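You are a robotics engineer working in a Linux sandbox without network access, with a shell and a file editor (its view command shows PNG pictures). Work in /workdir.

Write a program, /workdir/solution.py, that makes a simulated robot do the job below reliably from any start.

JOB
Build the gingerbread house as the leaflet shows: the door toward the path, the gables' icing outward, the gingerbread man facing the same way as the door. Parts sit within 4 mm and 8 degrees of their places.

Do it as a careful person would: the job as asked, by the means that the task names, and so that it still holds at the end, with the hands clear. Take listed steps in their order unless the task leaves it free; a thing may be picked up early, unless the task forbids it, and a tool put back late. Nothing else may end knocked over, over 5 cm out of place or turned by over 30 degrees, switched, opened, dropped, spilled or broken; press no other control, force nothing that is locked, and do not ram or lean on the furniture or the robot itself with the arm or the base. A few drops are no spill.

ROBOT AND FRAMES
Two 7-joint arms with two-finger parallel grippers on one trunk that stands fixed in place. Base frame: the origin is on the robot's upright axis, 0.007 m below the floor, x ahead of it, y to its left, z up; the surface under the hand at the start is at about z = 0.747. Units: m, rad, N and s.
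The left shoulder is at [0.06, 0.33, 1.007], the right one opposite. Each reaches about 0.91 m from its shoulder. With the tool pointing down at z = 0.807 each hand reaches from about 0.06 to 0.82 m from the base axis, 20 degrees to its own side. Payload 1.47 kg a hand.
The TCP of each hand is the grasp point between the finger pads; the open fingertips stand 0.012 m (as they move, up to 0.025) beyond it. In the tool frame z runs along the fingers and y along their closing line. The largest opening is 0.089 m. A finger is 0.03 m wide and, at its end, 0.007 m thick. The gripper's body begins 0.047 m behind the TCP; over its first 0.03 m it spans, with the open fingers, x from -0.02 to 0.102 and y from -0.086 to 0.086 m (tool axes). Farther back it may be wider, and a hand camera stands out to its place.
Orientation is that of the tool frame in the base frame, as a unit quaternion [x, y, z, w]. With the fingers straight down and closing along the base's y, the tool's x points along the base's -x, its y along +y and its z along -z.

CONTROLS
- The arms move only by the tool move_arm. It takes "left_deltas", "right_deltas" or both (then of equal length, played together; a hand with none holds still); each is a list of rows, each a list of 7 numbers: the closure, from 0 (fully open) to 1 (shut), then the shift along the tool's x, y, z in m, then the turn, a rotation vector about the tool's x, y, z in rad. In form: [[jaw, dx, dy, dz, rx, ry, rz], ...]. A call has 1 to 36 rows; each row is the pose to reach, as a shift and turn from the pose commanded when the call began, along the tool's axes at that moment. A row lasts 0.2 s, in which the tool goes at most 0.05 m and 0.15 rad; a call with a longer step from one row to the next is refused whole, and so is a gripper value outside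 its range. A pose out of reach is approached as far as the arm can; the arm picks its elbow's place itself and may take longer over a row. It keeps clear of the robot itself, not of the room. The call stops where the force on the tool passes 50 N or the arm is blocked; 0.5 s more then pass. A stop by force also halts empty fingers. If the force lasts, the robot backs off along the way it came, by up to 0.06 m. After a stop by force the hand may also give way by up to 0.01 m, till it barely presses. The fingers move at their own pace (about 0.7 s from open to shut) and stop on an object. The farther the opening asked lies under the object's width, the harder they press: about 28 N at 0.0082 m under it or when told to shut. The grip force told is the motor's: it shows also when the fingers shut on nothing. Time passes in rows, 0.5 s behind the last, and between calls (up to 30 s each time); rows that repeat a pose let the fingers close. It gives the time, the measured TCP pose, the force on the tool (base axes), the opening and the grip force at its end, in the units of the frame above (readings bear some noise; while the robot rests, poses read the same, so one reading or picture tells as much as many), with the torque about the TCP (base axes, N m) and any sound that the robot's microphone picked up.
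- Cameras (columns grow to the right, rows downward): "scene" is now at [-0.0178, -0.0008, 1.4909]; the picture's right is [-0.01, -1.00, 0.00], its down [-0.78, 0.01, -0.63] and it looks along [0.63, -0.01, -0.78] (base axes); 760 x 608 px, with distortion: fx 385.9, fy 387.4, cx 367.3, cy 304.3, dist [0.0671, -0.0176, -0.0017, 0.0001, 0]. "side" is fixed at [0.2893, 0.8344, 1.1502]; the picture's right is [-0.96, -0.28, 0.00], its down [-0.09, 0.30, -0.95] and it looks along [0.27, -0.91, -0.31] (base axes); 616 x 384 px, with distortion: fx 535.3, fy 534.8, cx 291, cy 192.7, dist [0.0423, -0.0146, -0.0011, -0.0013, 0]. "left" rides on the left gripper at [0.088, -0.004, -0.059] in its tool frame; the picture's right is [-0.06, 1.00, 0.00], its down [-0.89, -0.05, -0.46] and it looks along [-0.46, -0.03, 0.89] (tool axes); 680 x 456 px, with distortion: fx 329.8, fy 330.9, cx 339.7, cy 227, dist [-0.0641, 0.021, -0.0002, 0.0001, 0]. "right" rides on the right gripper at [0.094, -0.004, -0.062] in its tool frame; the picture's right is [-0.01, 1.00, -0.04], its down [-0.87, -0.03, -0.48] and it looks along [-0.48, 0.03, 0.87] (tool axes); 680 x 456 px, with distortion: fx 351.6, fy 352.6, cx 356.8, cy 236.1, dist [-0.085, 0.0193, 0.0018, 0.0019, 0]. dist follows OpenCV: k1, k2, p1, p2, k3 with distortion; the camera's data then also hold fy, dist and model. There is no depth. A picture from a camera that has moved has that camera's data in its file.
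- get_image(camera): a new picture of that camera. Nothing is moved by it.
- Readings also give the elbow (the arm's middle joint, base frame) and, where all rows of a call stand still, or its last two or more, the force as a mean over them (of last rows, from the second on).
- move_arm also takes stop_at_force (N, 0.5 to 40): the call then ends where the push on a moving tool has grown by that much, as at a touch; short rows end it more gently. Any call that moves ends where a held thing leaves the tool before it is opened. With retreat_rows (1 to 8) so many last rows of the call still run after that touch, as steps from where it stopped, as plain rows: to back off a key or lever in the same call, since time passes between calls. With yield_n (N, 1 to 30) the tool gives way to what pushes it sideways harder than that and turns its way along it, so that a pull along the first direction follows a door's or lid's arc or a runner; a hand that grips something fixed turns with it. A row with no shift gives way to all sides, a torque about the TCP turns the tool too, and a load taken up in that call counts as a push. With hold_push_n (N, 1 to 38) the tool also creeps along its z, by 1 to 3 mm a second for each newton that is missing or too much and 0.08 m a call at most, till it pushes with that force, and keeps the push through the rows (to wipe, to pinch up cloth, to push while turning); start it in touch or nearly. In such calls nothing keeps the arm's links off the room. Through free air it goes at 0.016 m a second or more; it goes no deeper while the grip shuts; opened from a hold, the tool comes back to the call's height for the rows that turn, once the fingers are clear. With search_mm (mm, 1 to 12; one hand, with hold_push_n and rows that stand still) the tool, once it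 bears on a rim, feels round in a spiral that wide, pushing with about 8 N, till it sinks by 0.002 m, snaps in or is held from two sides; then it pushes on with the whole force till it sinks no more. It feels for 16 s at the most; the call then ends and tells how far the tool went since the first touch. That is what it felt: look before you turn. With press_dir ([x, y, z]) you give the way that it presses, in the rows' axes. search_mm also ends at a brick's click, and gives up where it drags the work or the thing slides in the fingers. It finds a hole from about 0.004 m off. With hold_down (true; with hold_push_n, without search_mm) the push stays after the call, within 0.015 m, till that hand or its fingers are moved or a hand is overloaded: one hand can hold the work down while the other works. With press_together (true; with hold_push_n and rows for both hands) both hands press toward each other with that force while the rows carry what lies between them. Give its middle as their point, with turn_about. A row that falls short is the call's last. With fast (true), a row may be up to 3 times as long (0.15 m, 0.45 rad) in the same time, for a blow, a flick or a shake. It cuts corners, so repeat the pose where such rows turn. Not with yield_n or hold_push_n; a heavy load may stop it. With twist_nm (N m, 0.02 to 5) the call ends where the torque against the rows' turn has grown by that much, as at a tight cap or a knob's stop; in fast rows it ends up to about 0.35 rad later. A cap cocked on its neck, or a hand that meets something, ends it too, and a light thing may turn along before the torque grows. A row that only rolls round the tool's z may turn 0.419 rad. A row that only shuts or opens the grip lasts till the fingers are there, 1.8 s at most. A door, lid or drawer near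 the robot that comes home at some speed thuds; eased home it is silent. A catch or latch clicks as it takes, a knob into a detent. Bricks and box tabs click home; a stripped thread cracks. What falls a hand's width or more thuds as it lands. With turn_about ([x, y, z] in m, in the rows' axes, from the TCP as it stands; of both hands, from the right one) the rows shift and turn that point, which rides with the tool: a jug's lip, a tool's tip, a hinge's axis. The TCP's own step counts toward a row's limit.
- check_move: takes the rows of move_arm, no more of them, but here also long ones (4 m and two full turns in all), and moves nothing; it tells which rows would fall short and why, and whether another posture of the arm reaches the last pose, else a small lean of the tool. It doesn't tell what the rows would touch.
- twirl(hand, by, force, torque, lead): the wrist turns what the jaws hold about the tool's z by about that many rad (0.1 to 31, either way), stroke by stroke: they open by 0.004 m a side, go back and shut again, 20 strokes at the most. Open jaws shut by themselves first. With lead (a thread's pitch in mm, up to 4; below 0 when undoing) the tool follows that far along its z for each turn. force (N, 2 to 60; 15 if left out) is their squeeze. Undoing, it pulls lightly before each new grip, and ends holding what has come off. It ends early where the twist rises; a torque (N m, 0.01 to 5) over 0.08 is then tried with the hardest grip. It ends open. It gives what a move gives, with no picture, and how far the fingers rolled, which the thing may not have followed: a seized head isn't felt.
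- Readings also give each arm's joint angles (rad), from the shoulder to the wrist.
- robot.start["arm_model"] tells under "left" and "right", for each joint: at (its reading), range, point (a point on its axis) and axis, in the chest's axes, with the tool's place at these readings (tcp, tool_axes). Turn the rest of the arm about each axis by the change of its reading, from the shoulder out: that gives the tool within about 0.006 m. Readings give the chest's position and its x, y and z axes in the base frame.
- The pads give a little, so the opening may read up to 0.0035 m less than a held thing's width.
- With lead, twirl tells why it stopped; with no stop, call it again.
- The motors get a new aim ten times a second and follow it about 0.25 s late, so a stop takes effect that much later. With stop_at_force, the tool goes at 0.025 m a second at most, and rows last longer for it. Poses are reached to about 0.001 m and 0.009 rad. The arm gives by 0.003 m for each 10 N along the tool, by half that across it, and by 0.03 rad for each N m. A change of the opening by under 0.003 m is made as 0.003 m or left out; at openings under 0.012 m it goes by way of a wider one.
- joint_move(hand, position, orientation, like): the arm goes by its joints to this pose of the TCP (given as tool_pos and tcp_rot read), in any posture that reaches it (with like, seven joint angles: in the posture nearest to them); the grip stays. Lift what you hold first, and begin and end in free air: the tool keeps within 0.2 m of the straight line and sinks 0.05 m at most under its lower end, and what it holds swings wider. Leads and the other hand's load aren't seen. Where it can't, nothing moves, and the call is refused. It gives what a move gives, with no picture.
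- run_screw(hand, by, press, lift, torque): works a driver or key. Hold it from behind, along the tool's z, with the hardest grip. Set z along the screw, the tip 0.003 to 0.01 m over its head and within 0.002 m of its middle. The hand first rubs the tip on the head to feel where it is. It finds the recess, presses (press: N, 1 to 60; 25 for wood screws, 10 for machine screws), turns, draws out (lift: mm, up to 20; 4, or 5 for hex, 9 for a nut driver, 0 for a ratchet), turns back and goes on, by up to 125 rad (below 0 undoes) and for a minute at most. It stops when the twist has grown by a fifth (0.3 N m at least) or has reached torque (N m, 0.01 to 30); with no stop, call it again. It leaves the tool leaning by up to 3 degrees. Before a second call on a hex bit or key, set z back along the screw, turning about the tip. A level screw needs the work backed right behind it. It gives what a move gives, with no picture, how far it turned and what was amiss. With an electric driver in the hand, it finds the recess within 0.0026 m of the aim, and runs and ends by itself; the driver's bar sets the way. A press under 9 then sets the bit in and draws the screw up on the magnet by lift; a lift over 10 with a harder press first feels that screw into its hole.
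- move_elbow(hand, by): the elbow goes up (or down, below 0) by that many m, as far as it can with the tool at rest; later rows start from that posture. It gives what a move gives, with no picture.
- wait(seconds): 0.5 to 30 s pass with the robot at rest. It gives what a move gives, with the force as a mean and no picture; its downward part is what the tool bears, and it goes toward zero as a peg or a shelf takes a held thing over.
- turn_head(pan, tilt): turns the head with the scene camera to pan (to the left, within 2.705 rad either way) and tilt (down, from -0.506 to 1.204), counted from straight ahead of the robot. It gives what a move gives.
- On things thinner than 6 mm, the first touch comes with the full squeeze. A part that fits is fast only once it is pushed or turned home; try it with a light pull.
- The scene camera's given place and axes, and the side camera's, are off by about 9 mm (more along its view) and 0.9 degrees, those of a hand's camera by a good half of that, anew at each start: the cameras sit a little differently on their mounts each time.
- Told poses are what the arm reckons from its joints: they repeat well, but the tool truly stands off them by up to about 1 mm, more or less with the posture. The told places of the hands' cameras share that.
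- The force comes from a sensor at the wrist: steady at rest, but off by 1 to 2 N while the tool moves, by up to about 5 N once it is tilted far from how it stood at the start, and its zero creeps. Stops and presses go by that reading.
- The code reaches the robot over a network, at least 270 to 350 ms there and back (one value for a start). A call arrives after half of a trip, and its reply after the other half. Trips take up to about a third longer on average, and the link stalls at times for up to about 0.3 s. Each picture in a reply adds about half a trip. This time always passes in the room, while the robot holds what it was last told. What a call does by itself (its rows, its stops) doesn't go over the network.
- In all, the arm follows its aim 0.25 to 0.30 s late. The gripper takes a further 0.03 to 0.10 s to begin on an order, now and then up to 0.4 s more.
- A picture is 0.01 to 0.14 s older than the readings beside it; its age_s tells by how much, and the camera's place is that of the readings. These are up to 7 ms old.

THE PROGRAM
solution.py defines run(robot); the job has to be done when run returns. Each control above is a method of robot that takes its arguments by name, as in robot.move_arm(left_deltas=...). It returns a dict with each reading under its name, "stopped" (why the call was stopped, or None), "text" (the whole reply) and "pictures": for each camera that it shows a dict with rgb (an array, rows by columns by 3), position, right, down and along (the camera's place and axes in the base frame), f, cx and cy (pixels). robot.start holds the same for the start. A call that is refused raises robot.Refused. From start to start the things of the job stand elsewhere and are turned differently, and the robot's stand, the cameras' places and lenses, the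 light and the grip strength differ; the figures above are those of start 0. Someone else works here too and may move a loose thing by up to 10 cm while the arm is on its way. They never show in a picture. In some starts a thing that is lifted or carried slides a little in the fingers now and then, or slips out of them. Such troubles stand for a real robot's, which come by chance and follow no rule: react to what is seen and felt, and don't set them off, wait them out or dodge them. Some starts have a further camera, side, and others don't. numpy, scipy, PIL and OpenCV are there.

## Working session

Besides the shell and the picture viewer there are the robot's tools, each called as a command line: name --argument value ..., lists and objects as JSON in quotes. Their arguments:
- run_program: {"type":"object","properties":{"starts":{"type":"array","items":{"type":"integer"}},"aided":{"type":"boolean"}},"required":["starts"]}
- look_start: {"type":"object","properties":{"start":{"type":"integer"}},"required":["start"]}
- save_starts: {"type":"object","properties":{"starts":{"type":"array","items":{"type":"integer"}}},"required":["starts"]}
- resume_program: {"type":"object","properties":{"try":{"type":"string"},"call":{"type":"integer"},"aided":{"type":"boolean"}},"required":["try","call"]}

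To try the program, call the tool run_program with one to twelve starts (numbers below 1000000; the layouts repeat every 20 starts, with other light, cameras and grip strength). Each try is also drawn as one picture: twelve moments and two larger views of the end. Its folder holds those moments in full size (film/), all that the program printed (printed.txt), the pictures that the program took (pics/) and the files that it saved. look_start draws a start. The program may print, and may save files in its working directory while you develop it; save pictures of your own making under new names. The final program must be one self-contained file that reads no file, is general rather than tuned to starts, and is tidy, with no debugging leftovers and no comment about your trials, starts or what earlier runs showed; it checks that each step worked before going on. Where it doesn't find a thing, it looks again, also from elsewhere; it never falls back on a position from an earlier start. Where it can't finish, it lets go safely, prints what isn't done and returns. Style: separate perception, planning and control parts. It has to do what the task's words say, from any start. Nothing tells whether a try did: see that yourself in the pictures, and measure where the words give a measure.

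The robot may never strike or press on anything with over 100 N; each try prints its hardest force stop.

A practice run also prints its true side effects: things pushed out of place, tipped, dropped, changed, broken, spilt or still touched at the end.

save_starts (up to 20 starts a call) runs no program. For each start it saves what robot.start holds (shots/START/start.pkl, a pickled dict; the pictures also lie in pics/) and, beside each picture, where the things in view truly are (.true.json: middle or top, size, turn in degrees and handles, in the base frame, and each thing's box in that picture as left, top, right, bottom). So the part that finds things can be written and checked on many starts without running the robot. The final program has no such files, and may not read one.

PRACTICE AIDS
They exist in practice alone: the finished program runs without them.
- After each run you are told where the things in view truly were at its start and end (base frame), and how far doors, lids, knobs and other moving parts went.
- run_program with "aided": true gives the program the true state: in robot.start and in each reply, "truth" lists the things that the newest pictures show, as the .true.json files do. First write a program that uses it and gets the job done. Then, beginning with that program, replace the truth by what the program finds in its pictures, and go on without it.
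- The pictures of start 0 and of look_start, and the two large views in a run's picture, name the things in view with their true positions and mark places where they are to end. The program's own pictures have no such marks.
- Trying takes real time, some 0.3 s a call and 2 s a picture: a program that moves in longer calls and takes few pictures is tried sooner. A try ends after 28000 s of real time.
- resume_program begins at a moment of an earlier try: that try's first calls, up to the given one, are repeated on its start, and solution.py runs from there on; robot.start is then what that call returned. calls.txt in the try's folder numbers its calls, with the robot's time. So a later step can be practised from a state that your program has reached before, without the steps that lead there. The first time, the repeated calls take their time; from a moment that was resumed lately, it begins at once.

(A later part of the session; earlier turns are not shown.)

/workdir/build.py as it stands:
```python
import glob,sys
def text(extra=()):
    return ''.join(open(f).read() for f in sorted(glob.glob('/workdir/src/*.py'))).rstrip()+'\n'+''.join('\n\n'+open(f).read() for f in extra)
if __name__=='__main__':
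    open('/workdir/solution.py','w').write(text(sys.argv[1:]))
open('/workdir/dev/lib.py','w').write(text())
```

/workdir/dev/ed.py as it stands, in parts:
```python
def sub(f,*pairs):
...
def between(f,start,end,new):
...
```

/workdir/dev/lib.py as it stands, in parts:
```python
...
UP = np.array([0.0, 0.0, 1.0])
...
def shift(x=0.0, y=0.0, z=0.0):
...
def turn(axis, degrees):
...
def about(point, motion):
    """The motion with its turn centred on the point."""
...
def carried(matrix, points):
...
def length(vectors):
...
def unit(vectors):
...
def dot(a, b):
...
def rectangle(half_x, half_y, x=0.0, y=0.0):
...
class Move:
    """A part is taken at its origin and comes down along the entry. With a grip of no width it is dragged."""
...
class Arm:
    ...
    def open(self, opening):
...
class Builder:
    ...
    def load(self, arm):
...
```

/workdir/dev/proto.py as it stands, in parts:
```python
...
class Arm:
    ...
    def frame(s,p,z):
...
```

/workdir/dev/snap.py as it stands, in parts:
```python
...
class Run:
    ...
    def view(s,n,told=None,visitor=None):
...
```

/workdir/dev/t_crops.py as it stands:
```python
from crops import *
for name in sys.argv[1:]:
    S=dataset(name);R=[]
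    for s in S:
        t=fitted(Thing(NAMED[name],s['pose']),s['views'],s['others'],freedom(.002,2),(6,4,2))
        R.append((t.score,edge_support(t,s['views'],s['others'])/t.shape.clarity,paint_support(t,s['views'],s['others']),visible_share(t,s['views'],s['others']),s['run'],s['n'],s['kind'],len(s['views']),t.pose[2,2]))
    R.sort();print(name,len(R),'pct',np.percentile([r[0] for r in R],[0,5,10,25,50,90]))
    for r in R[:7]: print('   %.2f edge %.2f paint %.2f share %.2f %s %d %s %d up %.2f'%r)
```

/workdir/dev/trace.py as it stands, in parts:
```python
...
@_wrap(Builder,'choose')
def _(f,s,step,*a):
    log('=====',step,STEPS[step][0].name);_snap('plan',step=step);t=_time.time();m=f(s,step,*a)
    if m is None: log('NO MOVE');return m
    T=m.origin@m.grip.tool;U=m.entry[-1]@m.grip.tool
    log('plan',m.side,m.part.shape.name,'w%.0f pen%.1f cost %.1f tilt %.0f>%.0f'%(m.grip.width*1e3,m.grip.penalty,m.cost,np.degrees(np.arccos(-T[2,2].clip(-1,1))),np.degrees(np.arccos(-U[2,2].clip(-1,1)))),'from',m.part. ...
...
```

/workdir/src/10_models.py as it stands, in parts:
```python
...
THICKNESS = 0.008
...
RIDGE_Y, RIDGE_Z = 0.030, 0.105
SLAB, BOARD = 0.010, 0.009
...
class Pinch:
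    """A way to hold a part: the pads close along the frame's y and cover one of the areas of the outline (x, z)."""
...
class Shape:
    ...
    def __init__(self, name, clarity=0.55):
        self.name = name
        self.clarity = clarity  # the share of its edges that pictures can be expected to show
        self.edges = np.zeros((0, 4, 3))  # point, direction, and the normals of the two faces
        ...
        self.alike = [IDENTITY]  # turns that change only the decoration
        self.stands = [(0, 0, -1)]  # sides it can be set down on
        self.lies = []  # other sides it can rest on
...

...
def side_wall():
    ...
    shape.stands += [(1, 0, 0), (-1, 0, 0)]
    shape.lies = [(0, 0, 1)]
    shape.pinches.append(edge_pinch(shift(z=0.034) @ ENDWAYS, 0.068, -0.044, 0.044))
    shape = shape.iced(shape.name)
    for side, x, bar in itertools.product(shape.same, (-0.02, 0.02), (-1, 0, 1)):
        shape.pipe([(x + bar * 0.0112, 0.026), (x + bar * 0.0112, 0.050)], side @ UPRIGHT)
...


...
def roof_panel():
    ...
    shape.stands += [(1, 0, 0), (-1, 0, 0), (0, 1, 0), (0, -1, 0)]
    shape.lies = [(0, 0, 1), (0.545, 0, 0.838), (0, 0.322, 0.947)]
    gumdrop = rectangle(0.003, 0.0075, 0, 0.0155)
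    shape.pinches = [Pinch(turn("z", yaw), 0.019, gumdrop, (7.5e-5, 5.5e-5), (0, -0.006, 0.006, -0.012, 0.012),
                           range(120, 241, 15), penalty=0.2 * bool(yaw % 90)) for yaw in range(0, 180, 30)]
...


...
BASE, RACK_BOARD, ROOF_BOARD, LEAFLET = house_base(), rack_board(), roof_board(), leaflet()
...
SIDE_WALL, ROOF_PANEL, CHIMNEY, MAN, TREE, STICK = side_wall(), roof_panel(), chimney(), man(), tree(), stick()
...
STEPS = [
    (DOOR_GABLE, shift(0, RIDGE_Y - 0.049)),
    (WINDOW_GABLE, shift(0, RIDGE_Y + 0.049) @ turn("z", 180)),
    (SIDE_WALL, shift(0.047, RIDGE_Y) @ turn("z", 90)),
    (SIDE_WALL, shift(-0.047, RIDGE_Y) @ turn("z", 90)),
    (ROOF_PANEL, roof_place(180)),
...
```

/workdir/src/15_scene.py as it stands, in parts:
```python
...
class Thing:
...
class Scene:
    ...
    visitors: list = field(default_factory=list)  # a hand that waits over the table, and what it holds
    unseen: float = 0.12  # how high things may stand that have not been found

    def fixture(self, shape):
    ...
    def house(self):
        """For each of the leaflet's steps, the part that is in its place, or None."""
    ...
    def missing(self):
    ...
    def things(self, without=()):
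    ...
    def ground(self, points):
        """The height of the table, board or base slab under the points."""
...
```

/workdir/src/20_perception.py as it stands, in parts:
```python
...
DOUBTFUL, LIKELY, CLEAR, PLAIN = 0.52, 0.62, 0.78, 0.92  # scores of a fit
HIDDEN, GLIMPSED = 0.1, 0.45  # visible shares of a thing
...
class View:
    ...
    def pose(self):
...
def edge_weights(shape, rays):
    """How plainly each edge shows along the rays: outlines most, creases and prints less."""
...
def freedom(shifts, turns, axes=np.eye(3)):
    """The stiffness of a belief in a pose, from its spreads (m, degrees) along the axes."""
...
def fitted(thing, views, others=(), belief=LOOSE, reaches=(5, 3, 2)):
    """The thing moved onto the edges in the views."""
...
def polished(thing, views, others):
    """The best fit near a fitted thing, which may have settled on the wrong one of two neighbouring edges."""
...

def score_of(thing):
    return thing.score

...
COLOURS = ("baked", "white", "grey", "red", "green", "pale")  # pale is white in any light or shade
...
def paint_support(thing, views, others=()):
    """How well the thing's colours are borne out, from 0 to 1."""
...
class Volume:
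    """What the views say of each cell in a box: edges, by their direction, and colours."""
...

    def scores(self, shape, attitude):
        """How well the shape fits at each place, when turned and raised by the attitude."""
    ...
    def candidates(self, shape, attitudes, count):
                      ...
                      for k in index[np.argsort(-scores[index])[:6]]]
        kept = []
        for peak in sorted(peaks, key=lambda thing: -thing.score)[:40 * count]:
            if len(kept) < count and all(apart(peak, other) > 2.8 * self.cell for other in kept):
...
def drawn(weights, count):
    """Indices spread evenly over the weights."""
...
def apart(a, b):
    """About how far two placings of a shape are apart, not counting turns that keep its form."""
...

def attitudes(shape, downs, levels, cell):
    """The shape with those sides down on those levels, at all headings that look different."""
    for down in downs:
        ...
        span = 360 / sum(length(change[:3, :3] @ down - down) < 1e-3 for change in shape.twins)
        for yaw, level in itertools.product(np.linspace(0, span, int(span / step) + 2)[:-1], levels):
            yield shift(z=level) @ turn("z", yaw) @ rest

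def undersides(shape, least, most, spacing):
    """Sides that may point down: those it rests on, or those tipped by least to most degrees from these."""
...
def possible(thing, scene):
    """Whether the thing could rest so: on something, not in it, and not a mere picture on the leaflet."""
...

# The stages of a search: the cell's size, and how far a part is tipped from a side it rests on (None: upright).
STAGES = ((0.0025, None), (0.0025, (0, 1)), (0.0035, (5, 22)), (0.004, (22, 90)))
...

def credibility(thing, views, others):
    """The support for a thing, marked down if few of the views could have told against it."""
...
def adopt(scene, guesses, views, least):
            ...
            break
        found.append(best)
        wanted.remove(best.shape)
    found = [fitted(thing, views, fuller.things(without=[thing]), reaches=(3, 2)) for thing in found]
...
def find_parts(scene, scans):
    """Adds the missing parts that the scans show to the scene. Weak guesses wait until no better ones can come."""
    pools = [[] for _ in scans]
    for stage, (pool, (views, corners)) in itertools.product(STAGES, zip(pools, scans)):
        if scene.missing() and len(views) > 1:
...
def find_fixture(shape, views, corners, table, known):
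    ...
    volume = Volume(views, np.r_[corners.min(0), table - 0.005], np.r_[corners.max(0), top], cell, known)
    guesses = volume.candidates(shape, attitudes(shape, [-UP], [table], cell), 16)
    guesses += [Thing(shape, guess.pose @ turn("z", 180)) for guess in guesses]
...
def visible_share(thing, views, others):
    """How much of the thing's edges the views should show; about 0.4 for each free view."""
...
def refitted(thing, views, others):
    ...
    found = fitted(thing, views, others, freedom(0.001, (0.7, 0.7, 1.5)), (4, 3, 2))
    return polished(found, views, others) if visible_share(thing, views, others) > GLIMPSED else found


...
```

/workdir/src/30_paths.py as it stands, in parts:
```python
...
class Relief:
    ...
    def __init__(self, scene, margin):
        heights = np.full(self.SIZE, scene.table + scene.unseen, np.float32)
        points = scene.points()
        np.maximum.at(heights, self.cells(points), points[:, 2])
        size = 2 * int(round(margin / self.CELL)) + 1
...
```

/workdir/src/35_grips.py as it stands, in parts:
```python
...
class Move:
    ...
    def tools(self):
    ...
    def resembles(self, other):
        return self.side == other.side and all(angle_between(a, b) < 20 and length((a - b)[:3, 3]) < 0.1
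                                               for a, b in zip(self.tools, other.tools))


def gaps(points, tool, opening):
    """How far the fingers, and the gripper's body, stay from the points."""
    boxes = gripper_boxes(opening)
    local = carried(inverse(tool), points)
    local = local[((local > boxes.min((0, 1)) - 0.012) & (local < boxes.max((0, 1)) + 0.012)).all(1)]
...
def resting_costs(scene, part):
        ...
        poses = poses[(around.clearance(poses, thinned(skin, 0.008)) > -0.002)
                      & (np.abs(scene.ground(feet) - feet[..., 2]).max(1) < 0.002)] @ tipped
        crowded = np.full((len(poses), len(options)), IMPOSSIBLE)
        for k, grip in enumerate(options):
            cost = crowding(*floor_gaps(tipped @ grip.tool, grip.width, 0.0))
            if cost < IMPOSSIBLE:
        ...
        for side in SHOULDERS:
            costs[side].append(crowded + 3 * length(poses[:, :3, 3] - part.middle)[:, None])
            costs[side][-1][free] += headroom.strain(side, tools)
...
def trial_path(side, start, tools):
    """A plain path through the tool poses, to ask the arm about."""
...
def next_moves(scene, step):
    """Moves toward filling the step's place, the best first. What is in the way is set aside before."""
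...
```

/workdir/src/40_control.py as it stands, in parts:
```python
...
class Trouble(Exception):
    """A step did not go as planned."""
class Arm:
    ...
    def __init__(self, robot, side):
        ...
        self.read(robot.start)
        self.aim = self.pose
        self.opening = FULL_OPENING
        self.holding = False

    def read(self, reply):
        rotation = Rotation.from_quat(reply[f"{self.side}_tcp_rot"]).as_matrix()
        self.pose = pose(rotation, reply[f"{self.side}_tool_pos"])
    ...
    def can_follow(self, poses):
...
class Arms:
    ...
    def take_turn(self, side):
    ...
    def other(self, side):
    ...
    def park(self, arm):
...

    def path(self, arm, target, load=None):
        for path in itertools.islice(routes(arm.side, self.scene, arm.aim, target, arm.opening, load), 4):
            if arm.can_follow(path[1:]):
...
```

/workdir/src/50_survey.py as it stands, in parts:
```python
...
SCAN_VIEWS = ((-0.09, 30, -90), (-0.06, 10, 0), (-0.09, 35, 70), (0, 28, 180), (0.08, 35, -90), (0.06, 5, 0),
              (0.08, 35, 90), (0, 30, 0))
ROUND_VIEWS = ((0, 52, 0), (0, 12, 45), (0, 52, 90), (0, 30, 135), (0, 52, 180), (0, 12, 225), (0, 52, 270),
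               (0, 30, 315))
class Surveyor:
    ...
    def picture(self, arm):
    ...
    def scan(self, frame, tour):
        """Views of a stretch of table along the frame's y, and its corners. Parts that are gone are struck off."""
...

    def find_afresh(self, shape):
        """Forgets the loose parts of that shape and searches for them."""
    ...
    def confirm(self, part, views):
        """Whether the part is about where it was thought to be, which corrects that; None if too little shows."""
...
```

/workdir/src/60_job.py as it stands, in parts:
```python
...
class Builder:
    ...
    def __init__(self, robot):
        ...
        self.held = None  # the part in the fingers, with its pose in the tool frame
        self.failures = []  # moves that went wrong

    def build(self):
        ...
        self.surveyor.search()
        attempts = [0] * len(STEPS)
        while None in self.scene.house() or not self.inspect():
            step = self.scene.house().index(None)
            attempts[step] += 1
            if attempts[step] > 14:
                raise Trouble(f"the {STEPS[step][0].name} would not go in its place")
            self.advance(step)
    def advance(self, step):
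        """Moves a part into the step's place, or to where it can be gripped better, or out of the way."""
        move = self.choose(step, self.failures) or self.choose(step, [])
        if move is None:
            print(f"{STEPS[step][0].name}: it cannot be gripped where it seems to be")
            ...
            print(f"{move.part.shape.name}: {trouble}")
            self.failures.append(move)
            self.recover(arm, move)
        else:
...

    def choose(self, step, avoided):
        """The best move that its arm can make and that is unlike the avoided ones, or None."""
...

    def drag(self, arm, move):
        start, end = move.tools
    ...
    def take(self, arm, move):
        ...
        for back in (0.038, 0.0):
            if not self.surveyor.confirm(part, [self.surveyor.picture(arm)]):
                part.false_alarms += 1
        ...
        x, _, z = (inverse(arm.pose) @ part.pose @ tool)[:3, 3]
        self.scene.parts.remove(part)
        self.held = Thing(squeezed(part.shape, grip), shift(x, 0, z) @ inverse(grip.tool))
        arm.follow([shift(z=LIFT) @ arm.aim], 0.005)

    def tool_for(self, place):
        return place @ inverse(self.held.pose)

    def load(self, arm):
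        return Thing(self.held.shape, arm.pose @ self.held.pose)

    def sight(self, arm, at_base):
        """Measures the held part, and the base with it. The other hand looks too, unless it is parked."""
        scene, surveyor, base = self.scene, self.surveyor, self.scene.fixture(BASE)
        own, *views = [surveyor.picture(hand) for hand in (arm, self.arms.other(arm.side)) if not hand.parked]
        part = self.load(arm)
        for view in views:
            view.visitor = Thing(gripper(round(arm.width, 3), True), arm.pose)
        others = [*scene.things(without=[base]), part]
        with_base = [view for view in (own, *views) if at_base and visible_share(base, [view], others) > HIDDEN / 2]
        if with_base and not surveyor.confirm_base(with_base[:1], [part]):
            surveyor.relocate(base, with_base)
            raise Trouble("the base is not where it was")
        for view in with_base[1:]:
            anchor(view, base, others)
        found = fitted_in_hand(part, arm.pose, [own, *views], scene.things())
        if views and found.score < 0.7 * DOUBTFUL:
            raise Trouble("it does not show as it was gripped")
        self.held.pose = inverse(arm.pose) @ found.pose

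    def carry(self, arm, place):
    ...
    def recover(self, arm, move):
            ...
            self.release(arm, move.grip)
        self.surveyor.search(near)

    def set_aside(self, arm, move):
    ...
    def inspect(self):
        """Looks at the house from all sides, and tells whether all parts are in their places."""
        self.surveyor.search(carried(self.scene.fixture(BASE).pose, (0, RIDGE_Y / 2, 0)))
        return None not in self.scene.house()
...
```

View /tmp/a.png

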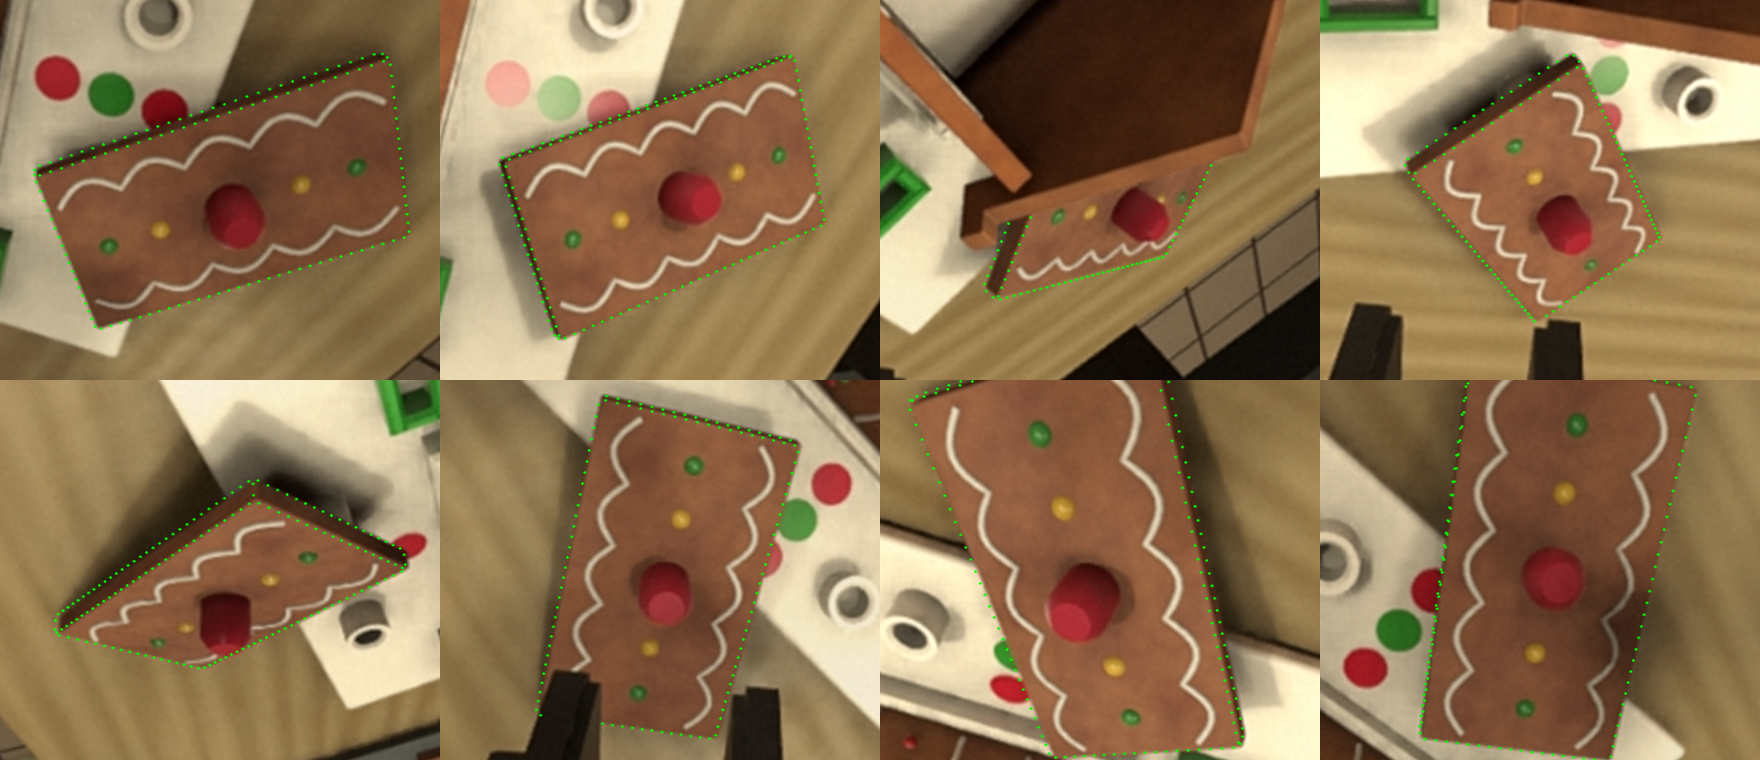

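```bash
cd /workdir && grep -E "plan|TROUBLE|veto|NO MOVE|INJECT" runs/032_start48/log.txt | sed 's/ q\[.*//' | cut -c1-150 | awk '$1>700' | awk '{k=$3" "$4" "$5; if(k==p&&$3=="veto"){n++}else{if(n)print "   x"n+1; n=0; print}; p=k}' | head -70; tail -5 runs/032_start48/printed.txt
```

```text
711 1521 plan left tree w8 pen0.1 cost 0.4 tilt 15>15 from [367.3 263.6 775.9] 7s
719 1540 !! INJECT 15/33
721 1549 TROUBLE injected drop
752 1611 plan right tree w28 pen1.6 cost 13.4 tilt 16>0 from [391.1 85. 740.6] REGRIP [348.6 -83.6 734.3] 19s
789 1693 plan left tree w28 pen1.6 cost 12.6 tilt 0>0 from [383.9 -90.3 733.6] REGRIP [348.6 -83.6 734.3] 12s
823 1754 plan right tree w40 pen1.6 cost 5.1 tilt 30>60 from [384.9 -90. 734.7] 10s
829 1762 TROUBLE it is not where it was
859 1813 plan left tree w28 pen1.6 cost 12.5 tilt 0>0 from [385. -89.7 733.8] REGRIP [348.6 -83.6 734.3] 10s
892 1875 plan right tree w40 pen1.6 cost 9.6 tilt 30>60 from [384.9 -89.8 734. ] REGRIP [385. -90. 730.3] 11s
897 1882 TROUBLE it is not where it was
924 1920 plan right tree w40 pen1.6 cost 9.7 tilt 30>60 from [384.8 -90. 733.9] REGRIP [385. -90. 730.3] 10s
929 1932 TROUBLE it is not where it was
959 1984 plan right tree w40 pen1.6 cost 9.7 tilt 30>60 from [384.6 -89.8 733.9] REGRIP [385. -90. 730.3] 13s
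964 1991 TROUBLE it is not where it was
994 2043 plan left tree w28 pen1.6 cost 12.5 tilt 0>0 from [384.6 -89.8 733.8] REGRIP [348.6 -83.6 734.3] 12s
1027 2105 plan right tree w40 pen1.6 cost 10.1 tilt 30>60 from [385.1 -90.2 733.9] REGRIP [385. -90. 730.3] 10s
1032 2113 TROUBLE it is not where it was
1062 2163 plan left tree w28 pen1.6 cost 12.6 tilt 0>0 from [384.8 -90.5 733.7] REGRIP [348.6 -83.6 734.3] 11s
1093 2214 plan left tree w28 pen1.6 cost 12.6 tilt 0>0 from [384.7 -90.4 733.6] REGRIP [348.6 -83.6 734.3] 6s
1122 2267 plan left tree w28 pen1.6 cost 12.5 tilt 0>0 from [384.5 -90.1 733.7] REGRIP [348.6 -83.6 734.3] 9s
1154 2328 plan right tree w40 pen1.6 cost 10.0 tilt 30>60 from [384.8 -90. 734.2] REGRIP [385. -90. 730.3] 10s
1159 2336 TROUBLE it is not where it was
1185 2374 TROUBLE the tree would not go in its place
tree: it is not where it was
tree: it is not where it was
tree: it is not where it was
Stopped: the tree would not go in its place.
Not in place: tree, peppermint stick, peppermint stick
```

```bash
cd /workdir && cat > /tmp/e.py <<'E'
import sys;sys.path.insert(0,'/workdir/dev')
from ed import *
sub('src/10_models.py',
'''        self.stands = [(0, 0, -1)]''','''        self.mimics = []  # turns that nearly keep the outline
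        self.stands = [(0, 0, -1)]''',
'''    shape.lies = [(0, 0, 1), (0.545, 0, 0.838), (0, 0.322, 0.947)]
''','''    shape.lies = [(0, 0, 1), (0.545, 0, 0.838), (0, 0.322, 0.947)]
    shape.mimics = [about((0, 0, THICKNESS / 2), turn("x", 180))]
''',
'''    shape.lies = [(0, 0, 1)]
    shape.pinches = [Pinch(turn("z", yaw), width''','''    shape.lies = [(0, 0, 1)]
    shape.mimics = [about((0, 0, 0.023), turn(axis, angle) @ turn("z", yaw))
                    for axis in "xy" for angle in range(0, 360, 90) for yaw in (0, 90) if axis == "x" or angle % 180]
    shape.pinches = [Pinch(turn("z", yaw), width''')
sub('src/15_scene.py',
'''    unseen: float = 0.12''','''    lost: list = field(default_factory=list)  # missing parts, as they were last seen
    unseen: float = 0.12''')
sub('src/30_paths.py',
'''        points = scene.points()
        np.maximum.at''','''        points = np.concatenate([scene.points(), *(part.points for part in scene.lost)])
        np.maximum.at''')
sub('src/20_perception.py',
'''def score_of(thing):
''','''def unmasked(thing, views, others):
    """The thing, or a turn of it with much the same outline, whichever explains more of the views."""
    def evidence(way):
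        return (way.score - 0.4) * visible_share(way, views, others) * paint_support(way, views, others)

    for _ in range(2):
        ways = [fitted(Thing(thing.shape, thing.pose @ mimic), views, others, freedom(0.004, 4), (8, 5, 2))
                for mimic in thing.shape.mimics]
        best = max((way for way in ways if way.score > LIKELY), key=evidence, default=None)
        if best is None or evidence(best) < 1.15 * evidence(thing):
            break
        thing = best
    return thing


def score_of(thing):
''',
'''    return polished(found, views, others) if visible_share(thing, views, others) > GLIMPSED else found
''','''    if visible_share(thing, views, others) < GLIMPSED:
        return found
    return unmasked(polished(found, views, others), views, others)
''',
'''        found.append(best)
        wanted''','''        found.append(unmasked(best, views, fuller.things()))
        wanted''',
'''    pools = [[] for _ in scans]
''','''    pools = [expected_parts(scene, views) for views, _ in scans]
''')
between('src/20_perception.py','# The stages of a search','def credibility','''# The stages of a search: the cell's size, how far a part is tipped from a side it rests on (None: upright),
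# and how high over the table it may lie.
LOW, ALOFT = (0, BOARD, 0.02), tuple(np.arange(0.05, 0.125, 0.007))
STAGES = ((0.0025, None, LOW[:2]), (0.0025, (0, 1), LOW), (0.0035, (5, 22), LOW), (0.004, (22, 90), LOW),
          (0.005, (0, 90), ALOFT))


def sifted(guesses, scene, views):
    """The guesses that are still in question once they are fitted."""
    guesses = [fitted(guess, views, scene.things(), reaches=(8, 5, 3)) for guess in guesses]
    guesses = sorted((guess for guess in guesses if guess.score > 0.5 * LIKELY and possible(guess, scene)),
                     key=score_of, reverse=True)
    return guesses + [polished(guess, views, scene.things()) for guess in guesses[:3]]


def expected_parts(scene, views):
    """Guesses that missing parts are where they were last seen, or in their places."""
    places = [Thing(shape, scene.fixture(BASE).pose @ place) for shape, place in STEPS]
    return sifted([Thing(part.shape.form, part.pose) for part in scene.lost + places if part.shape in scene.missing()],
                  scene, views)


def guessed_parts(scene, views, corners, cell, tipped, levels):
    """Where the views suggest missing parts between the corners (x, y). Aloft, on the house, only its top is sought."""
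    shapes, low, high = dict.fromkeys(shape.form for shape in scene.missing()), corners.min(0), corners.max(0)
    if levels is ALOFT:
        middle = carried(scene.fixture(BASE).pose, (0, RIDGE_Y, 0))[:2]
        shown = any(scene.house()) and (low < middle).all() and (middle < high).all()
        shapes = [shape for shape in shapes if shown and shape in (ROOF_PANEL, CHIMNEY)]
        low, high = middle - 0.13, middle + 0.13
    volume = Volume(views, np.r_[low, scene.table], np.r_[high, scene.table + 0.17], cell, scene.things())
    guesses = []
    for shape in shapes:
        downs = undersides(shape, *tipped, np.clip(np.degrees(2.5 * cell / shape.radius), 8, 14)) if tipped else [-UP]
        guesses += volume.candidates(shape, attitudes(shape, downs, cell), scene.table + np.array(levels), 16)
    return sifted(guesses, scene, views)


''')
between('src/20_perception.py','    def scores(self, shape, attitude):','        kept = []\n        for peak','''    def terms(self, shape, attitude):
        """The cells that the shape would mark in the attitude, each with the layers that tell and their factors."""
        centre = self.low + self.cell * self.size * (0.5, 0.5, 0)
        rays = unit(np.array([view.pose[:3, 3] for view in self.views]) - centre) @ attitude[:3, :3]
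        edges = shape.edges[drawn(edge_weights(shape, rays[:, None]).sum(0), 90)]
        directions = edges[:, 1] @ attitude[:3, :3].T
        groups = [(edges[:, 0], slice(0, 6), directions[:, self.PAIRS[0]] * directions[:, self.PAIRS[1]] / len(edges))]
        for colour, patch in shape.paint.items():
            points = patch[drawn(np.maximum(patch[:, 1] @ rays.T, 0).sum(1) + 1e-6, 16), 0]
            layer = 6 + COLOURS.index(colour)
            groups.append((points, slice(layer, layer + 1), np.full((16, 1), 0.25 / 16 / len(shape.paint))))
        for points, layers, factors in groups:
            for cell, factor in zip((carried(attitude, points) / self.cell).tolist(), factors.astype(np.float32)):
                yield cell, layers, factor

    def scores(self, terms, level):
        """How well the terms are borne out at each place on the level."""
        count, (_, columns, storeys) = len(self.places), self.size.tolist()
        total, lift = np.zeros(count, np.float32), float(level - self.low[2]) / self.cell
        for (x, y, z), layers, factor in terms:
            offset, k = round(x) * columns + round(y), round(z + lift)
            first, last = max(0, -offset), min(count, count - offset)
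            if 0 <= k < storeys and first < last:
                total[first:last] += factor.dot(self.values[k, layers, first + offset:last + offset])
        return total

    def candidates(self, shape, attitudes, levels, count):
        """The best distinct poses of the shape among the attitudes on the levels."""
        peaks = []
        for attitude in attitudes:
            terms = list(self.terms(shape, attitude))
            for level in levels:
                scores = self.scores(terms, level)
                grid = scores.reshape(self.size[:2])
                index = np.flatnonzero(grid == cv2.dilate(grid, np.ones((5, 5), np.uint8)))
                peaks += [Thing(shape, shift(*self.places[k], level) @ attitude, scores[k])
                          for k in index[np.argsort(-scores[index])[:6]]]
''')
sub('src/20_perception.py',
'sorted(peaks, key=lambda thing: -thing.score)[:40 * count]','heapq.nlargest(40 * count, peaks, key=score_of)',
'''def attitudes(shape, downs, levels, cell):
    """The shape with those sides down on those levels, at all headings that look different."""''','''def attitudes(shape, downs, cell):
    """The shape with those sides down, at all headings that look different."""''',
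'''        for yaw, level in itertools.product(np.linspace(0, span, int(span / step) + 2)[:-1], levels):
            yield shift(z=level) @ turn("z", yaw) @ rest''','''        for yaw in np.linspace(0, span, int(span / step) + 2)[:-1]:
            yield turn("z", yaw) @ rest''',
'attitudes(shape, [-UP], [table], cell), 16)','attitudes(shape, [-UP], cell), [table], 16)')
sub('src/35_grips.py',
'''                                               for a, b in zip(self.tools, other.tools))
''','''                                               for a, b in zip(self.tools, other.tools))

    def repeats(self, earlier):
        """Whether it is like two of the earlier moves, or like one that began at the very same spot."""
        alike = list(filter(self.resembles, earlier))
        return len(alike) > 1 or any(length((self.tools[0] - other.tools[0])[:3, 3]) < 0.02 for other in alike)
''',
'''                      & (np.abs(scene.ground(feet) - feet[..., 2]).max(1) < 0.002)] @ tipped
''','''                      & (np.abs(scene.ground(feet) - feet[..., 2]).max(1) < 0.002)] @ tipped
        poses = poses[[apart(part, Thing(shape, place)) > 0.03 for place in poses]]
        risks = 60 * max(0, skin[:, 2].max() - 0.075) + 3 * length(poses[:, :3, 3] - part.middle)
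''',
'crowded + 3 * length(poses[:, :3, 3] - part.middle)[:, None])','crowded + risks[:, None])')
between('src/50_survey.py','''                scene.parts.remove(part)
        return views''','    def find_afresh','''                scene.parts.remove(part)
                scene.lost.append(part)
        corners = rectangle(0.18, 0.23 if tour is SCAN_VIEWS else 0.18)
        return views, corners @ frame[:2, :2].T + centre[:2]

    def search(self, near=None):
        """Finds the missing parts: first near the given point, then on the boards, then all over the table."""
        def around(point):
            height = scene.table + 0.6 * max(0, point[2] - scene.table - 0.03)
            return [(pose(scene.fixture(BASE).pose[:3, :3], (*point[:2], height)), ROUND_VIEWS)]

        scene = self.scene
        rounds = [[(board.pose, SCAN_VIEWS) for board in map(scene.fixture, (ROOF_BOARD, RACK_BOARD)) if board]]
        rounds += [[(shift(x, y, scene.table), SCAN_VIEWS)] for y in (0, 0.33, -0.33) for x in (0.62, 0.35)]
        if near is not None:
            rounds.sort(key=lambda frames: min((length((frame[:3, 3] - near)[:2]) for frame, _ in frames), default=0))
            rounds.insert(0, around(near))
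        rounds += [[(frame @ turn("z", 25), tour) for frame, tour in frames] for frames in rounds[:3]]
        scene.unseen = 0.11
        while rounds and len(scene.lost) < 2 * len(STEPS):
            count = len(scene.lost)
            find_parts(scene, [self.scan(*frame) for frame in rounds.pop(0)])
            if not scene.missing():
                scene.lost, scene.unseen = [], 0.0
                return
            rounds[:0] = [around(part.middle) for part in scene.lost[count:] if part.shape in scene.missing()][:1]
        raise Trouble("not found: " + ", ".join(shape.name for shape in scene.missing()))

''')
sub('src/60_job.py',
'''        self.failures = []  # moves that went wrong
''','''        self.attempts = [[] for _ in STEPS]  # the moves made for each step; None where there was none to make
''',
'''        attempts = [0] * len(STEPS)
''','',
'''            attempts[step] += 1
            if attempts[step] > 14:
''','''            if len(self.attempts[step]) >= 16:
''',
'''        move = self.choose(step, self.failures) or self.choose(step, [])
''','''        move = self.choose(step, list(filter(None, self.attempts[step]))) or self.choose(step, [])
        self.attempts[step].append(move)
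''',
'''            self.failures.append(move)
''','',
'''            if not self.surveyor.confirm(part, [self.surveyor.picture(arm)]):''','''            if self.surveyor.confirm(part, [self.surveyor.picture(arm)]) is False:''',
'''        self.surveyor.search(near)
''','''        self.surveyor.search(near * (1, 1, 0))
''',
'(0, RIDGE_Y / 2, 0)))','(0, RIDGE_Y / 2, RIDGE_Z / 2)))')
between('src/60_job.py','    def choose(self','    def drag(','''    def choose(self, step, earlier):
        """The best move that its arm can make and that does not repeat earlier ones, or None."""
        refused = []
        for move in next_moves(self.scene, step):
            if len(refused) < 25 and not move.repeats(earlier) and not any(map(move.resembles, refused)):
                if self.arms.can_make(move):
                    return move
                refused.append(move)
        return None

''')
sub('src/40_control.py','''    def path(self, arm, target, load=None):
''','''    def can_make(self, move):
        """Whether the arm can make the move from where it is, or else from its parking place, where it then goes."""
        arm = self.take_turn(move.side)
        while not arm.can_follow(trial_path(arm.side, arm.aim, move.tools)):
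            if arm.parked:
                return False
            self.park(arm)
        return True

    def path(self, arm, target, load=None):
''',
'''        self.aim = self.pose

    @property
    def parked''','''        self.aim = self.pose
        if not self.parked:
            raise Trouble(f"the {self.side} arm was held up")

    @property
    def parked''')
E
python3 /tmp/e.py && python3 build.py && cd dev && export OMP_NUM_THREADS=1 OPENBLAS_NUM_THREADS=1 && (python3 t_scans.py 0 '031*' '032*' > /tmp/s0 2>&1 & python3 t_scans.py 1 '031*' '032*' > /tmp/s1 2>&1 & sleep 5; for r in 23 29; do grep -B6 -A1 "held up" ../runs/032_start$r/log.txt | sed 's/ q\[.*//' | cut -c1-220; done)
```

```text
650 1373 stage 6 0.78
650 1373 stage 6 0.78
650 1373 stage 20 0.78
650 1373 found tree [356.9 69.5 767. ] up [0.84, 0.0, -0.54] 1.33 1.33 0.00
650 1373 ===== 8 tree
651 1373 plan left tree w0 pen0.0 cost 0.0 tilt 0>0 from [356.9 69.5 767. ] REGRIP [359.6 81. 786.8] 34s
657 1424 TROUBLE the left arm was held up
683 1464 fixture house base 8 1.12 [-0.4 -0.4 -0.4][-0. -0. 0.1]
--
683 1464 refit roof panel 8 1.00 [ 0.9 0.5 -0.1][-0.4 0.8 -0.4] T-me [-0. 0.3 0.2] tilt 35/35.0
683 1464 refit tree 8 1.28 [-1.3 0.3 -1.9][-0.1 -0. 0. ] T-me [ 0.8 -0.5 -0.8] tilt 123/122.4
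683 1464 scan [356.9 69.5 746.6] 8 lost []
683 1464 ===== 8 tree
686 1489 untwist left
687 1489 plan right tree w0 pen0.0 cost 0.1 tilt 0>0 from [356.5 71.7 766.9] REGRIP [359.4 83.3 786.7] 55s
692 1507 TROUBLE the right arm was held up
720 1553 fixture house base 8 1.12 [-0. -0.1 -0. ][-0. -0. 0.]
313 663 fixture rack board 8 1.13 [ 0.1 -0. 0.1][-0. 0. 0.]
313 663 refit door gable 8 0.96 [ 0.1 0.2 -0. ][-0. -0.2 0.1] T-me [-0.6 0.1 0.5] tilt 0/0.4
313 663 refit side wall 8 0.96 [ 8.3 1.6 13.6][ 6.6 -4.2 0.5] T-me [0.5 0.1 0.9] tilt 65/65.3
313 663 scan [514.9 173. 731.3] 8 lost []
313 663 ===== 3 side wall
314 663 plan left side wall w0 pen1.2 cost 101.3 tilt 18>18 from [515.7 168.1 748.7] REGRIP [677.4 169. 734.5] 22s
321 717 TROUBLE the left arm was held up
347 754 fixture house base 8 1.14 [ 0.2 -0.1 0. ][-0. -0. -0.]
```

```bash
cd /workdir/dev && cat > /tmp/t4.py <<'E'
import pickle,numpy as np
np.set_printoptions(precision=4,suppress=True,linewidth=200)
for run,a,b in(('032_start23',654,657),('032_start23',690,692),('032_start29',317,321)):
    for n,name,kw,rep in pickle.load(open(f'/workdir/runs/{run}/rec.pkl','rb'))['rec']:
        if a<=n<=b and name=='move_arm':
            s='left' if 'left_deltas' in kw else 'right';d=kw[s+'_deltas']
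            print(run,n,len(d),np.array(d[-1]),{k:v for k,v in kw.items() if 'delt' not in k and 'dir' not in k},rep['time'],rep[s+'_tool_pos'],rep[s+'_wrist_force'],rep['stopped'],'|',[l for l in rep['text'].split('\n') if not l.startswith(('left_','right_','time','chest','head','truth'))][:3])
E
python3 /tmp/t4.py | cut -c1-620
```

```text
032_start23 654 24 [ 1.      0.0176 -0.0692  0.0611 -0.1299  0.3474 -2.8442] {} 1411.4 [0.3551, 0.0712, 0.8828] [-0.8, 1.0, -0.3] None | ["left joints allow a turn about the tool's z of: [4.189, -2.618]"]
032_start23 655 3 [ 1.      0.0008  0.0023  0.0035 -0.0109 -0.0022 -0.1194] {} 1412.9 [0.3569, 0.0697, 0.8794] [-0.8, 1.1, -0.4] None | ["left joints allow a turn about the tool's z of: [4.189, -1.92]"]
032_start23 656 25 [ 1.      0.      0.      0.0671  0.0002  0.0009 -0.0007] {'stop_at_force': 2.5} 1417.8 [0.3574, 0.0692, 0.8257] [-0.9, 0.7, -0.5] stopped in row 21 (left hand): the force on the tool changed by as much as was asked; the commanded pose now lies on the row's line, as far along as the tool got | ["left joints allow a turn about the tool's z of: [4.189, -1.745]", "stopped in row 21 (left hand): the force on the tool changed by as much as was asked; the commanded pose now lies on the row's line, as far along as the tool got"]
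032_start23 657 27 [ 1.     -0.0067  0.0188  0.      0.      0.      0.    ] {'hold_push_n': 4} 1424.1 [0.3607, 0.0491, 0.8018] [-0.4, 0.8, 0.2] None | ["left joints allow a turn about the tool's z of: [5.061, -1.745]"]
032_start23 690 18 [ 1.      0.557  -0.1425  0.1908 -0.0012 -0.0011  0.7002] {} 1496.1 [0.3536, 0.0726, 0.8799] [0.6, 0.1, -0.1] None | ["right joints allow a turn about the tool's z of: [3.316, -3.316]"]
032_start23 691 25 [ 1.      0.0016  0.0018  0.0677 -0.0007 -0.0006  0.0013] {'stop_at_force': 2.5} 1501.0 [0.3565, 0.0721, 0.8261] [0.8, 0.2, -0.2] stopped in row 21 (right hand): the force on the tool changed by as much as was asked; the commanded pose now lies on the row's line, as far along as the tool got | ["right joints allow a turn about the tool's z of: [3.316, -3.316]", "stopped in row 21 (right hand): the force on the tool changed by as much as was asked; the commanded pose now lies on the row's line, as far along as the tool got"]
032_start23 692 27 [ 1.     -0.0067  0.0188 -0.     -0.      0.      0.    ] {'hold_push_n': 4} 1507.3 [0.3602, 0.0522, 0.8072] [0.4, 0.2, -0.4] None | ["right joints allow a turn about the tool's z of: [3.316, -3.316]"]
032_start29 317 25 [ 1.     -0.0031  0.0001  0.0664  0.0003  0.0001 -0.0002] {'stop_at_force': 2.5} 687.5 [0.5167, 0.1895, 0.7865] [0.3, 0.5, 1.7] stopped in row 23 (left hand): the force on the tool changed by as much as was asked; the commanded pose now lies on the row's line, as far along as the tool got | ["left joints allow a turn about the tool's z of: [1.047, -5.236]", "stopped in row 23 (left hand): the force on the tool changed by as much as was asked; the commanded pose now lies on the row's line, as far along as the tool got"]
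032_start29 318 33 [ 1.     -0.005  -0.0261 -0.0016  0.      0.      0.    ] {'hold_push_n': 4} 695.0 [0.5418, 0.1954, 0.7861] [-0.6, 0.0, 3.2] None | ["left joints allow a turn about the tool's z of: [1.047, -5.236]"]
032_start29 319 33 [ 1.     -0.005  -0.0261 -0.0017 -0.      0.      0.    ] {'hold_push_n': 4} 702.4 [0.5685, 0.2007, 0.7797] [0.6, 0.6, 1.5] None | ["left joints allow a turn about the tool's z of: [2.269, -5.236]"]
032_start29 320 33 [ 1.     -0.0049 -0.0262 -0.0016  0.      0.      0.    ] {'hold_push_n': 4} 709.8 [0.5945, 0.2063, 0.7737] [0.0, 0.3, 2.8] None | ["left joints allow a turn about the tool's z of: [2.269, -5.236]"]
032_start29 321 33 [ 1.     -0.005  -0.0261 -0.0017 -0.     -0.      0.    ] {'hold_push_n': 4} 717.3 [0.6208, 0.2111, 0.7639] [-0.8, -0.1, 3.7] None | ["left joints allow a turn about the tool's z of: [2.094, -5.236]"]
```

```bash
sleep 570; cat /tmp/s0 /tmp/s1 | cut -c1-120 | awk '/MISSING|Error|Trace/ || /\(0\.[0-8]/ || $4>2'; wc -l /tmp/s0 /tmp/s1; pgrep -f t_scans
```

```text
31 1 93 st 2 18s (0.94, 0.94, 'man', 0.78) (0.96, 0.96, 'tree', 0.78) 
31 1 132 st 1 7s (1.05, 1.05, 'gable', 0.78) 
31 1 265 st 1 7s (0.89, 0.89, 'wall', 0.78) 
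31 1 372 st 1 6s (1.11, 1.11, 'panel', 0.78) 
31 1 476 st 3 19s (0.88, 0.88, 'chimney', 0.78) 
31 1 549 st 5 29s MISSING gingerbread man
31 1 574 st 5 29s (0.98, 0.98, 'man', 0.78) MISSING tree
31 1 601 st 5 34s MISSING tree
31 1 629 st 1 7s (0.87, 1.04, 'tree', 0.78) 
31 1 758 st 2 5s (1.25, 1.25, 'tree', 0.78) 
31 1 913 st 2 7s (1.02, 1.02, 'stick', 0.78) 
31 22 93 st 2 18s (1.0, 1.0, 'wall', 0.78) (1.07, 1.07, 'wall', 0.78) 
31 22 342 st 2 6s (0.98, 0.98, 'chimney', 0.78) 
31 22 423 st 4 24s (1.1, 1.1, 'man', 0.78) 
32 20 92 st 2 18s (1.03, 1.03, 'tree', 0.78) (1.04, 1.04, 'chimney', 0.78) 
32 20 132 st 1 6s (1.12, 1.12, 'gable', 0.78) 
32 20 200 st 1 5s (1.15, 1.15, 'gable', 0.78) 
32 20 333 st 1 5s (0.9, 0.9, 'wall', 0.78) 
32 20 439 st 1 6s (1.12, 1.12, 'panel', 0.78) 
32 20 616 st 2 7s (1.21, 1.21, 'tree', 0.78) 
32 20 752 st 1 2s (1.25, 1.25, 'stick', 0.78) 
32 20 828 st 2 6s (0.9, 0.9, 'stick', 0.78) 
32 26 97 st 2 19s (1.04, 1.04, 'wall', 0.78) (1.08, 1.08, 'man', 0.78) 
32 26 246 st 2 9s (0.95, 0.95, 'wall', 0.78) 
32 26 430 st 1 4s (1.32, 1.32, 'panel', 0.78) 
32 26 498 st 2 9s (1.09, 1.09, 'chimney', 0.78) 
32 26 636 st 1 4s (1.0, 1.0, 'tree', 0.78) 
32 26 722 st 1 2s (1.27, 1.27, 'stick', 0.78) 
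32 26 793 st 1 3s (1.11, 1.12, 'stick', 0.78) 
32 38 92 st 2 20s (0.91, 0.91, 'stick', 0.78) (0.92, 0.92, 'panel', 0.78) 
32 38 134 st 1 8s (0.95, 0.95, 'gable', 0.78) 
32 38 203 st 2 12s (0.89, 0.89, 'gable', 0.78) 
32 38 235 st 2 13s (0.87, 0.87, 'gable', 0.78) 
32 38 520 st 1 10s (0.87, 0.87, 'panel', 0.78) 
32 38 950 st 5 183s MISSING roof panel
31 18 94 st 2 19s (0.95, 0.95, 'wall', 0.78) (0.97, 0.97, 'wall', 0.78) 
31 18 133 st 2 14s (1.04, 1.04, 'gable', 0.78) 
31 18 237 st 1 4s (1.07, 1.07, 'wall', 0.78) 
31 18 419 st 2 10s (0.9, 0.9, 'chimney', 0.78) 
31 18 496 st 4 25s (1.03, 1.03, 'man', 0.78) 
31 18 614 st 1 3s (1.17, 1.17, 'tree', 0.78) 
31 18 722 st 1 2s (1.15, 1.15, 'stick', 0.78) 
31 24 93 st 3 22s (1.03, 1.03, 'wall', 0.78) (1.06, 1.06, 'man', 0.78) 
31 24 196 st 2 6s (0.93, 0.93, 'wall', 0.78) 
31 24 433 st 1 3s (1.17, 1.17, 'panel', 0.78) 
31 24 500 st 1 4s (1.15, 1.15, 'panel', 0.78) 
31 24 572 st 2 8s (1.08, 1.08, 'chimney', 0.78) 
31 24 681 st 1 5s (1.31, 1.31, 'tree', 0.78) 
31 24 756 st 2 8s (0.91, 0.91, 'stick', 0.78) 
31 24 824 st 2 5s (1.02, 1.02, 'stick', 0.78) 
32 23 93 st 2 20s (0.96, 0.96, 'wall', 0.78) (1.0, 1.0, 'man', 0.78) 
32 23 196 st 1 7s (1.07, 1.07, 'wall', 0.78) 
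32 23 277 st 2 9s (0.97, 0.97, 'wall', 0.78) 
32 23 418 st 1 6s (1.18, 1.18, 'panel', 0.78) 
32 23 493 st 1 3s (1.17, 1.17, 'chimney', 0.78) 
32 23 571 st 4 22s (1.11, 1.11, 'man', 0.78) 
32 23 650 st 4 26s (1.33, 1.33, 'tree', 0.78) 
32 29 93 st 2 18s (0.95, 0.95, 'stick', 0.78) (0.96, 0.96, 'wall', 0.78) 
32 29 196 st 1 6s (0.93, 0.93, 'wall', 0.78) 
32 29 280 st 2 14s (0.9, 0.9, 'wall', 0.78) 
32 29 347 st 2 10s (0.9, 0.9, 'wall', 0.78) 
32 29 506 st 1 3s (1.08, 1.08, 'panel', 0.78) 
32 29 647 st 2 7s (1.03, 1.03, 'man', 0.78) 
32 29 760 st 2 6s (1.26, 1.26, 'tree', 0.78) 
32 29 894 st 2 8s (0.91, 0.91, 'stick', 0.78) 
32 45 90 st 3 26s (0.9, 0.9, 'chimney', 0.78) (0.9, 0.9, 'wall', 0.78) 
32 45 235 st 2 11s (0.78, 0.78, 'wall', 0.78) 
32 45 521 st 2 6s (0.93, 0.93, 'man', 0.78) 
32 45 689 st 5 43s (0.71, 0.71, 'chimney', 0.62) 
32 45 715 st 5 43s (0.62, 0.81, 'chimney', 0.62) 
32 45 742 st 5 31s MISSING chimney
32 45 769 st 5 33s MISSING chimney
32 45 797 st 1 3s (0.99, 1.04, 'chimney', 0.78) 
32 45 822 st 5 34s MISSING chimney
32 45 846 st 5 29s MISSING chimney
  35 /tmp/s0
  40 /tmp/s1
  75 total
6164
6165
```

```bash
sleep 200; tail -n +41 /tmp/s1 | cut -c1-120 | grep -v MISSING; pkill -f t_scans; cd /workdir; sed -i 's/def _(f,s,step,\*a):/def _(f,s,step,*a):/' dev/trace.py; python3 build.py dev/trace.py
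```

```text
32 45 924 st 5 49s (0.85, 0.85, 'chimney', 0.78) 
32 45 950 st 5 60s (0.68, 0.84, 'chimney', 0.62) 
```

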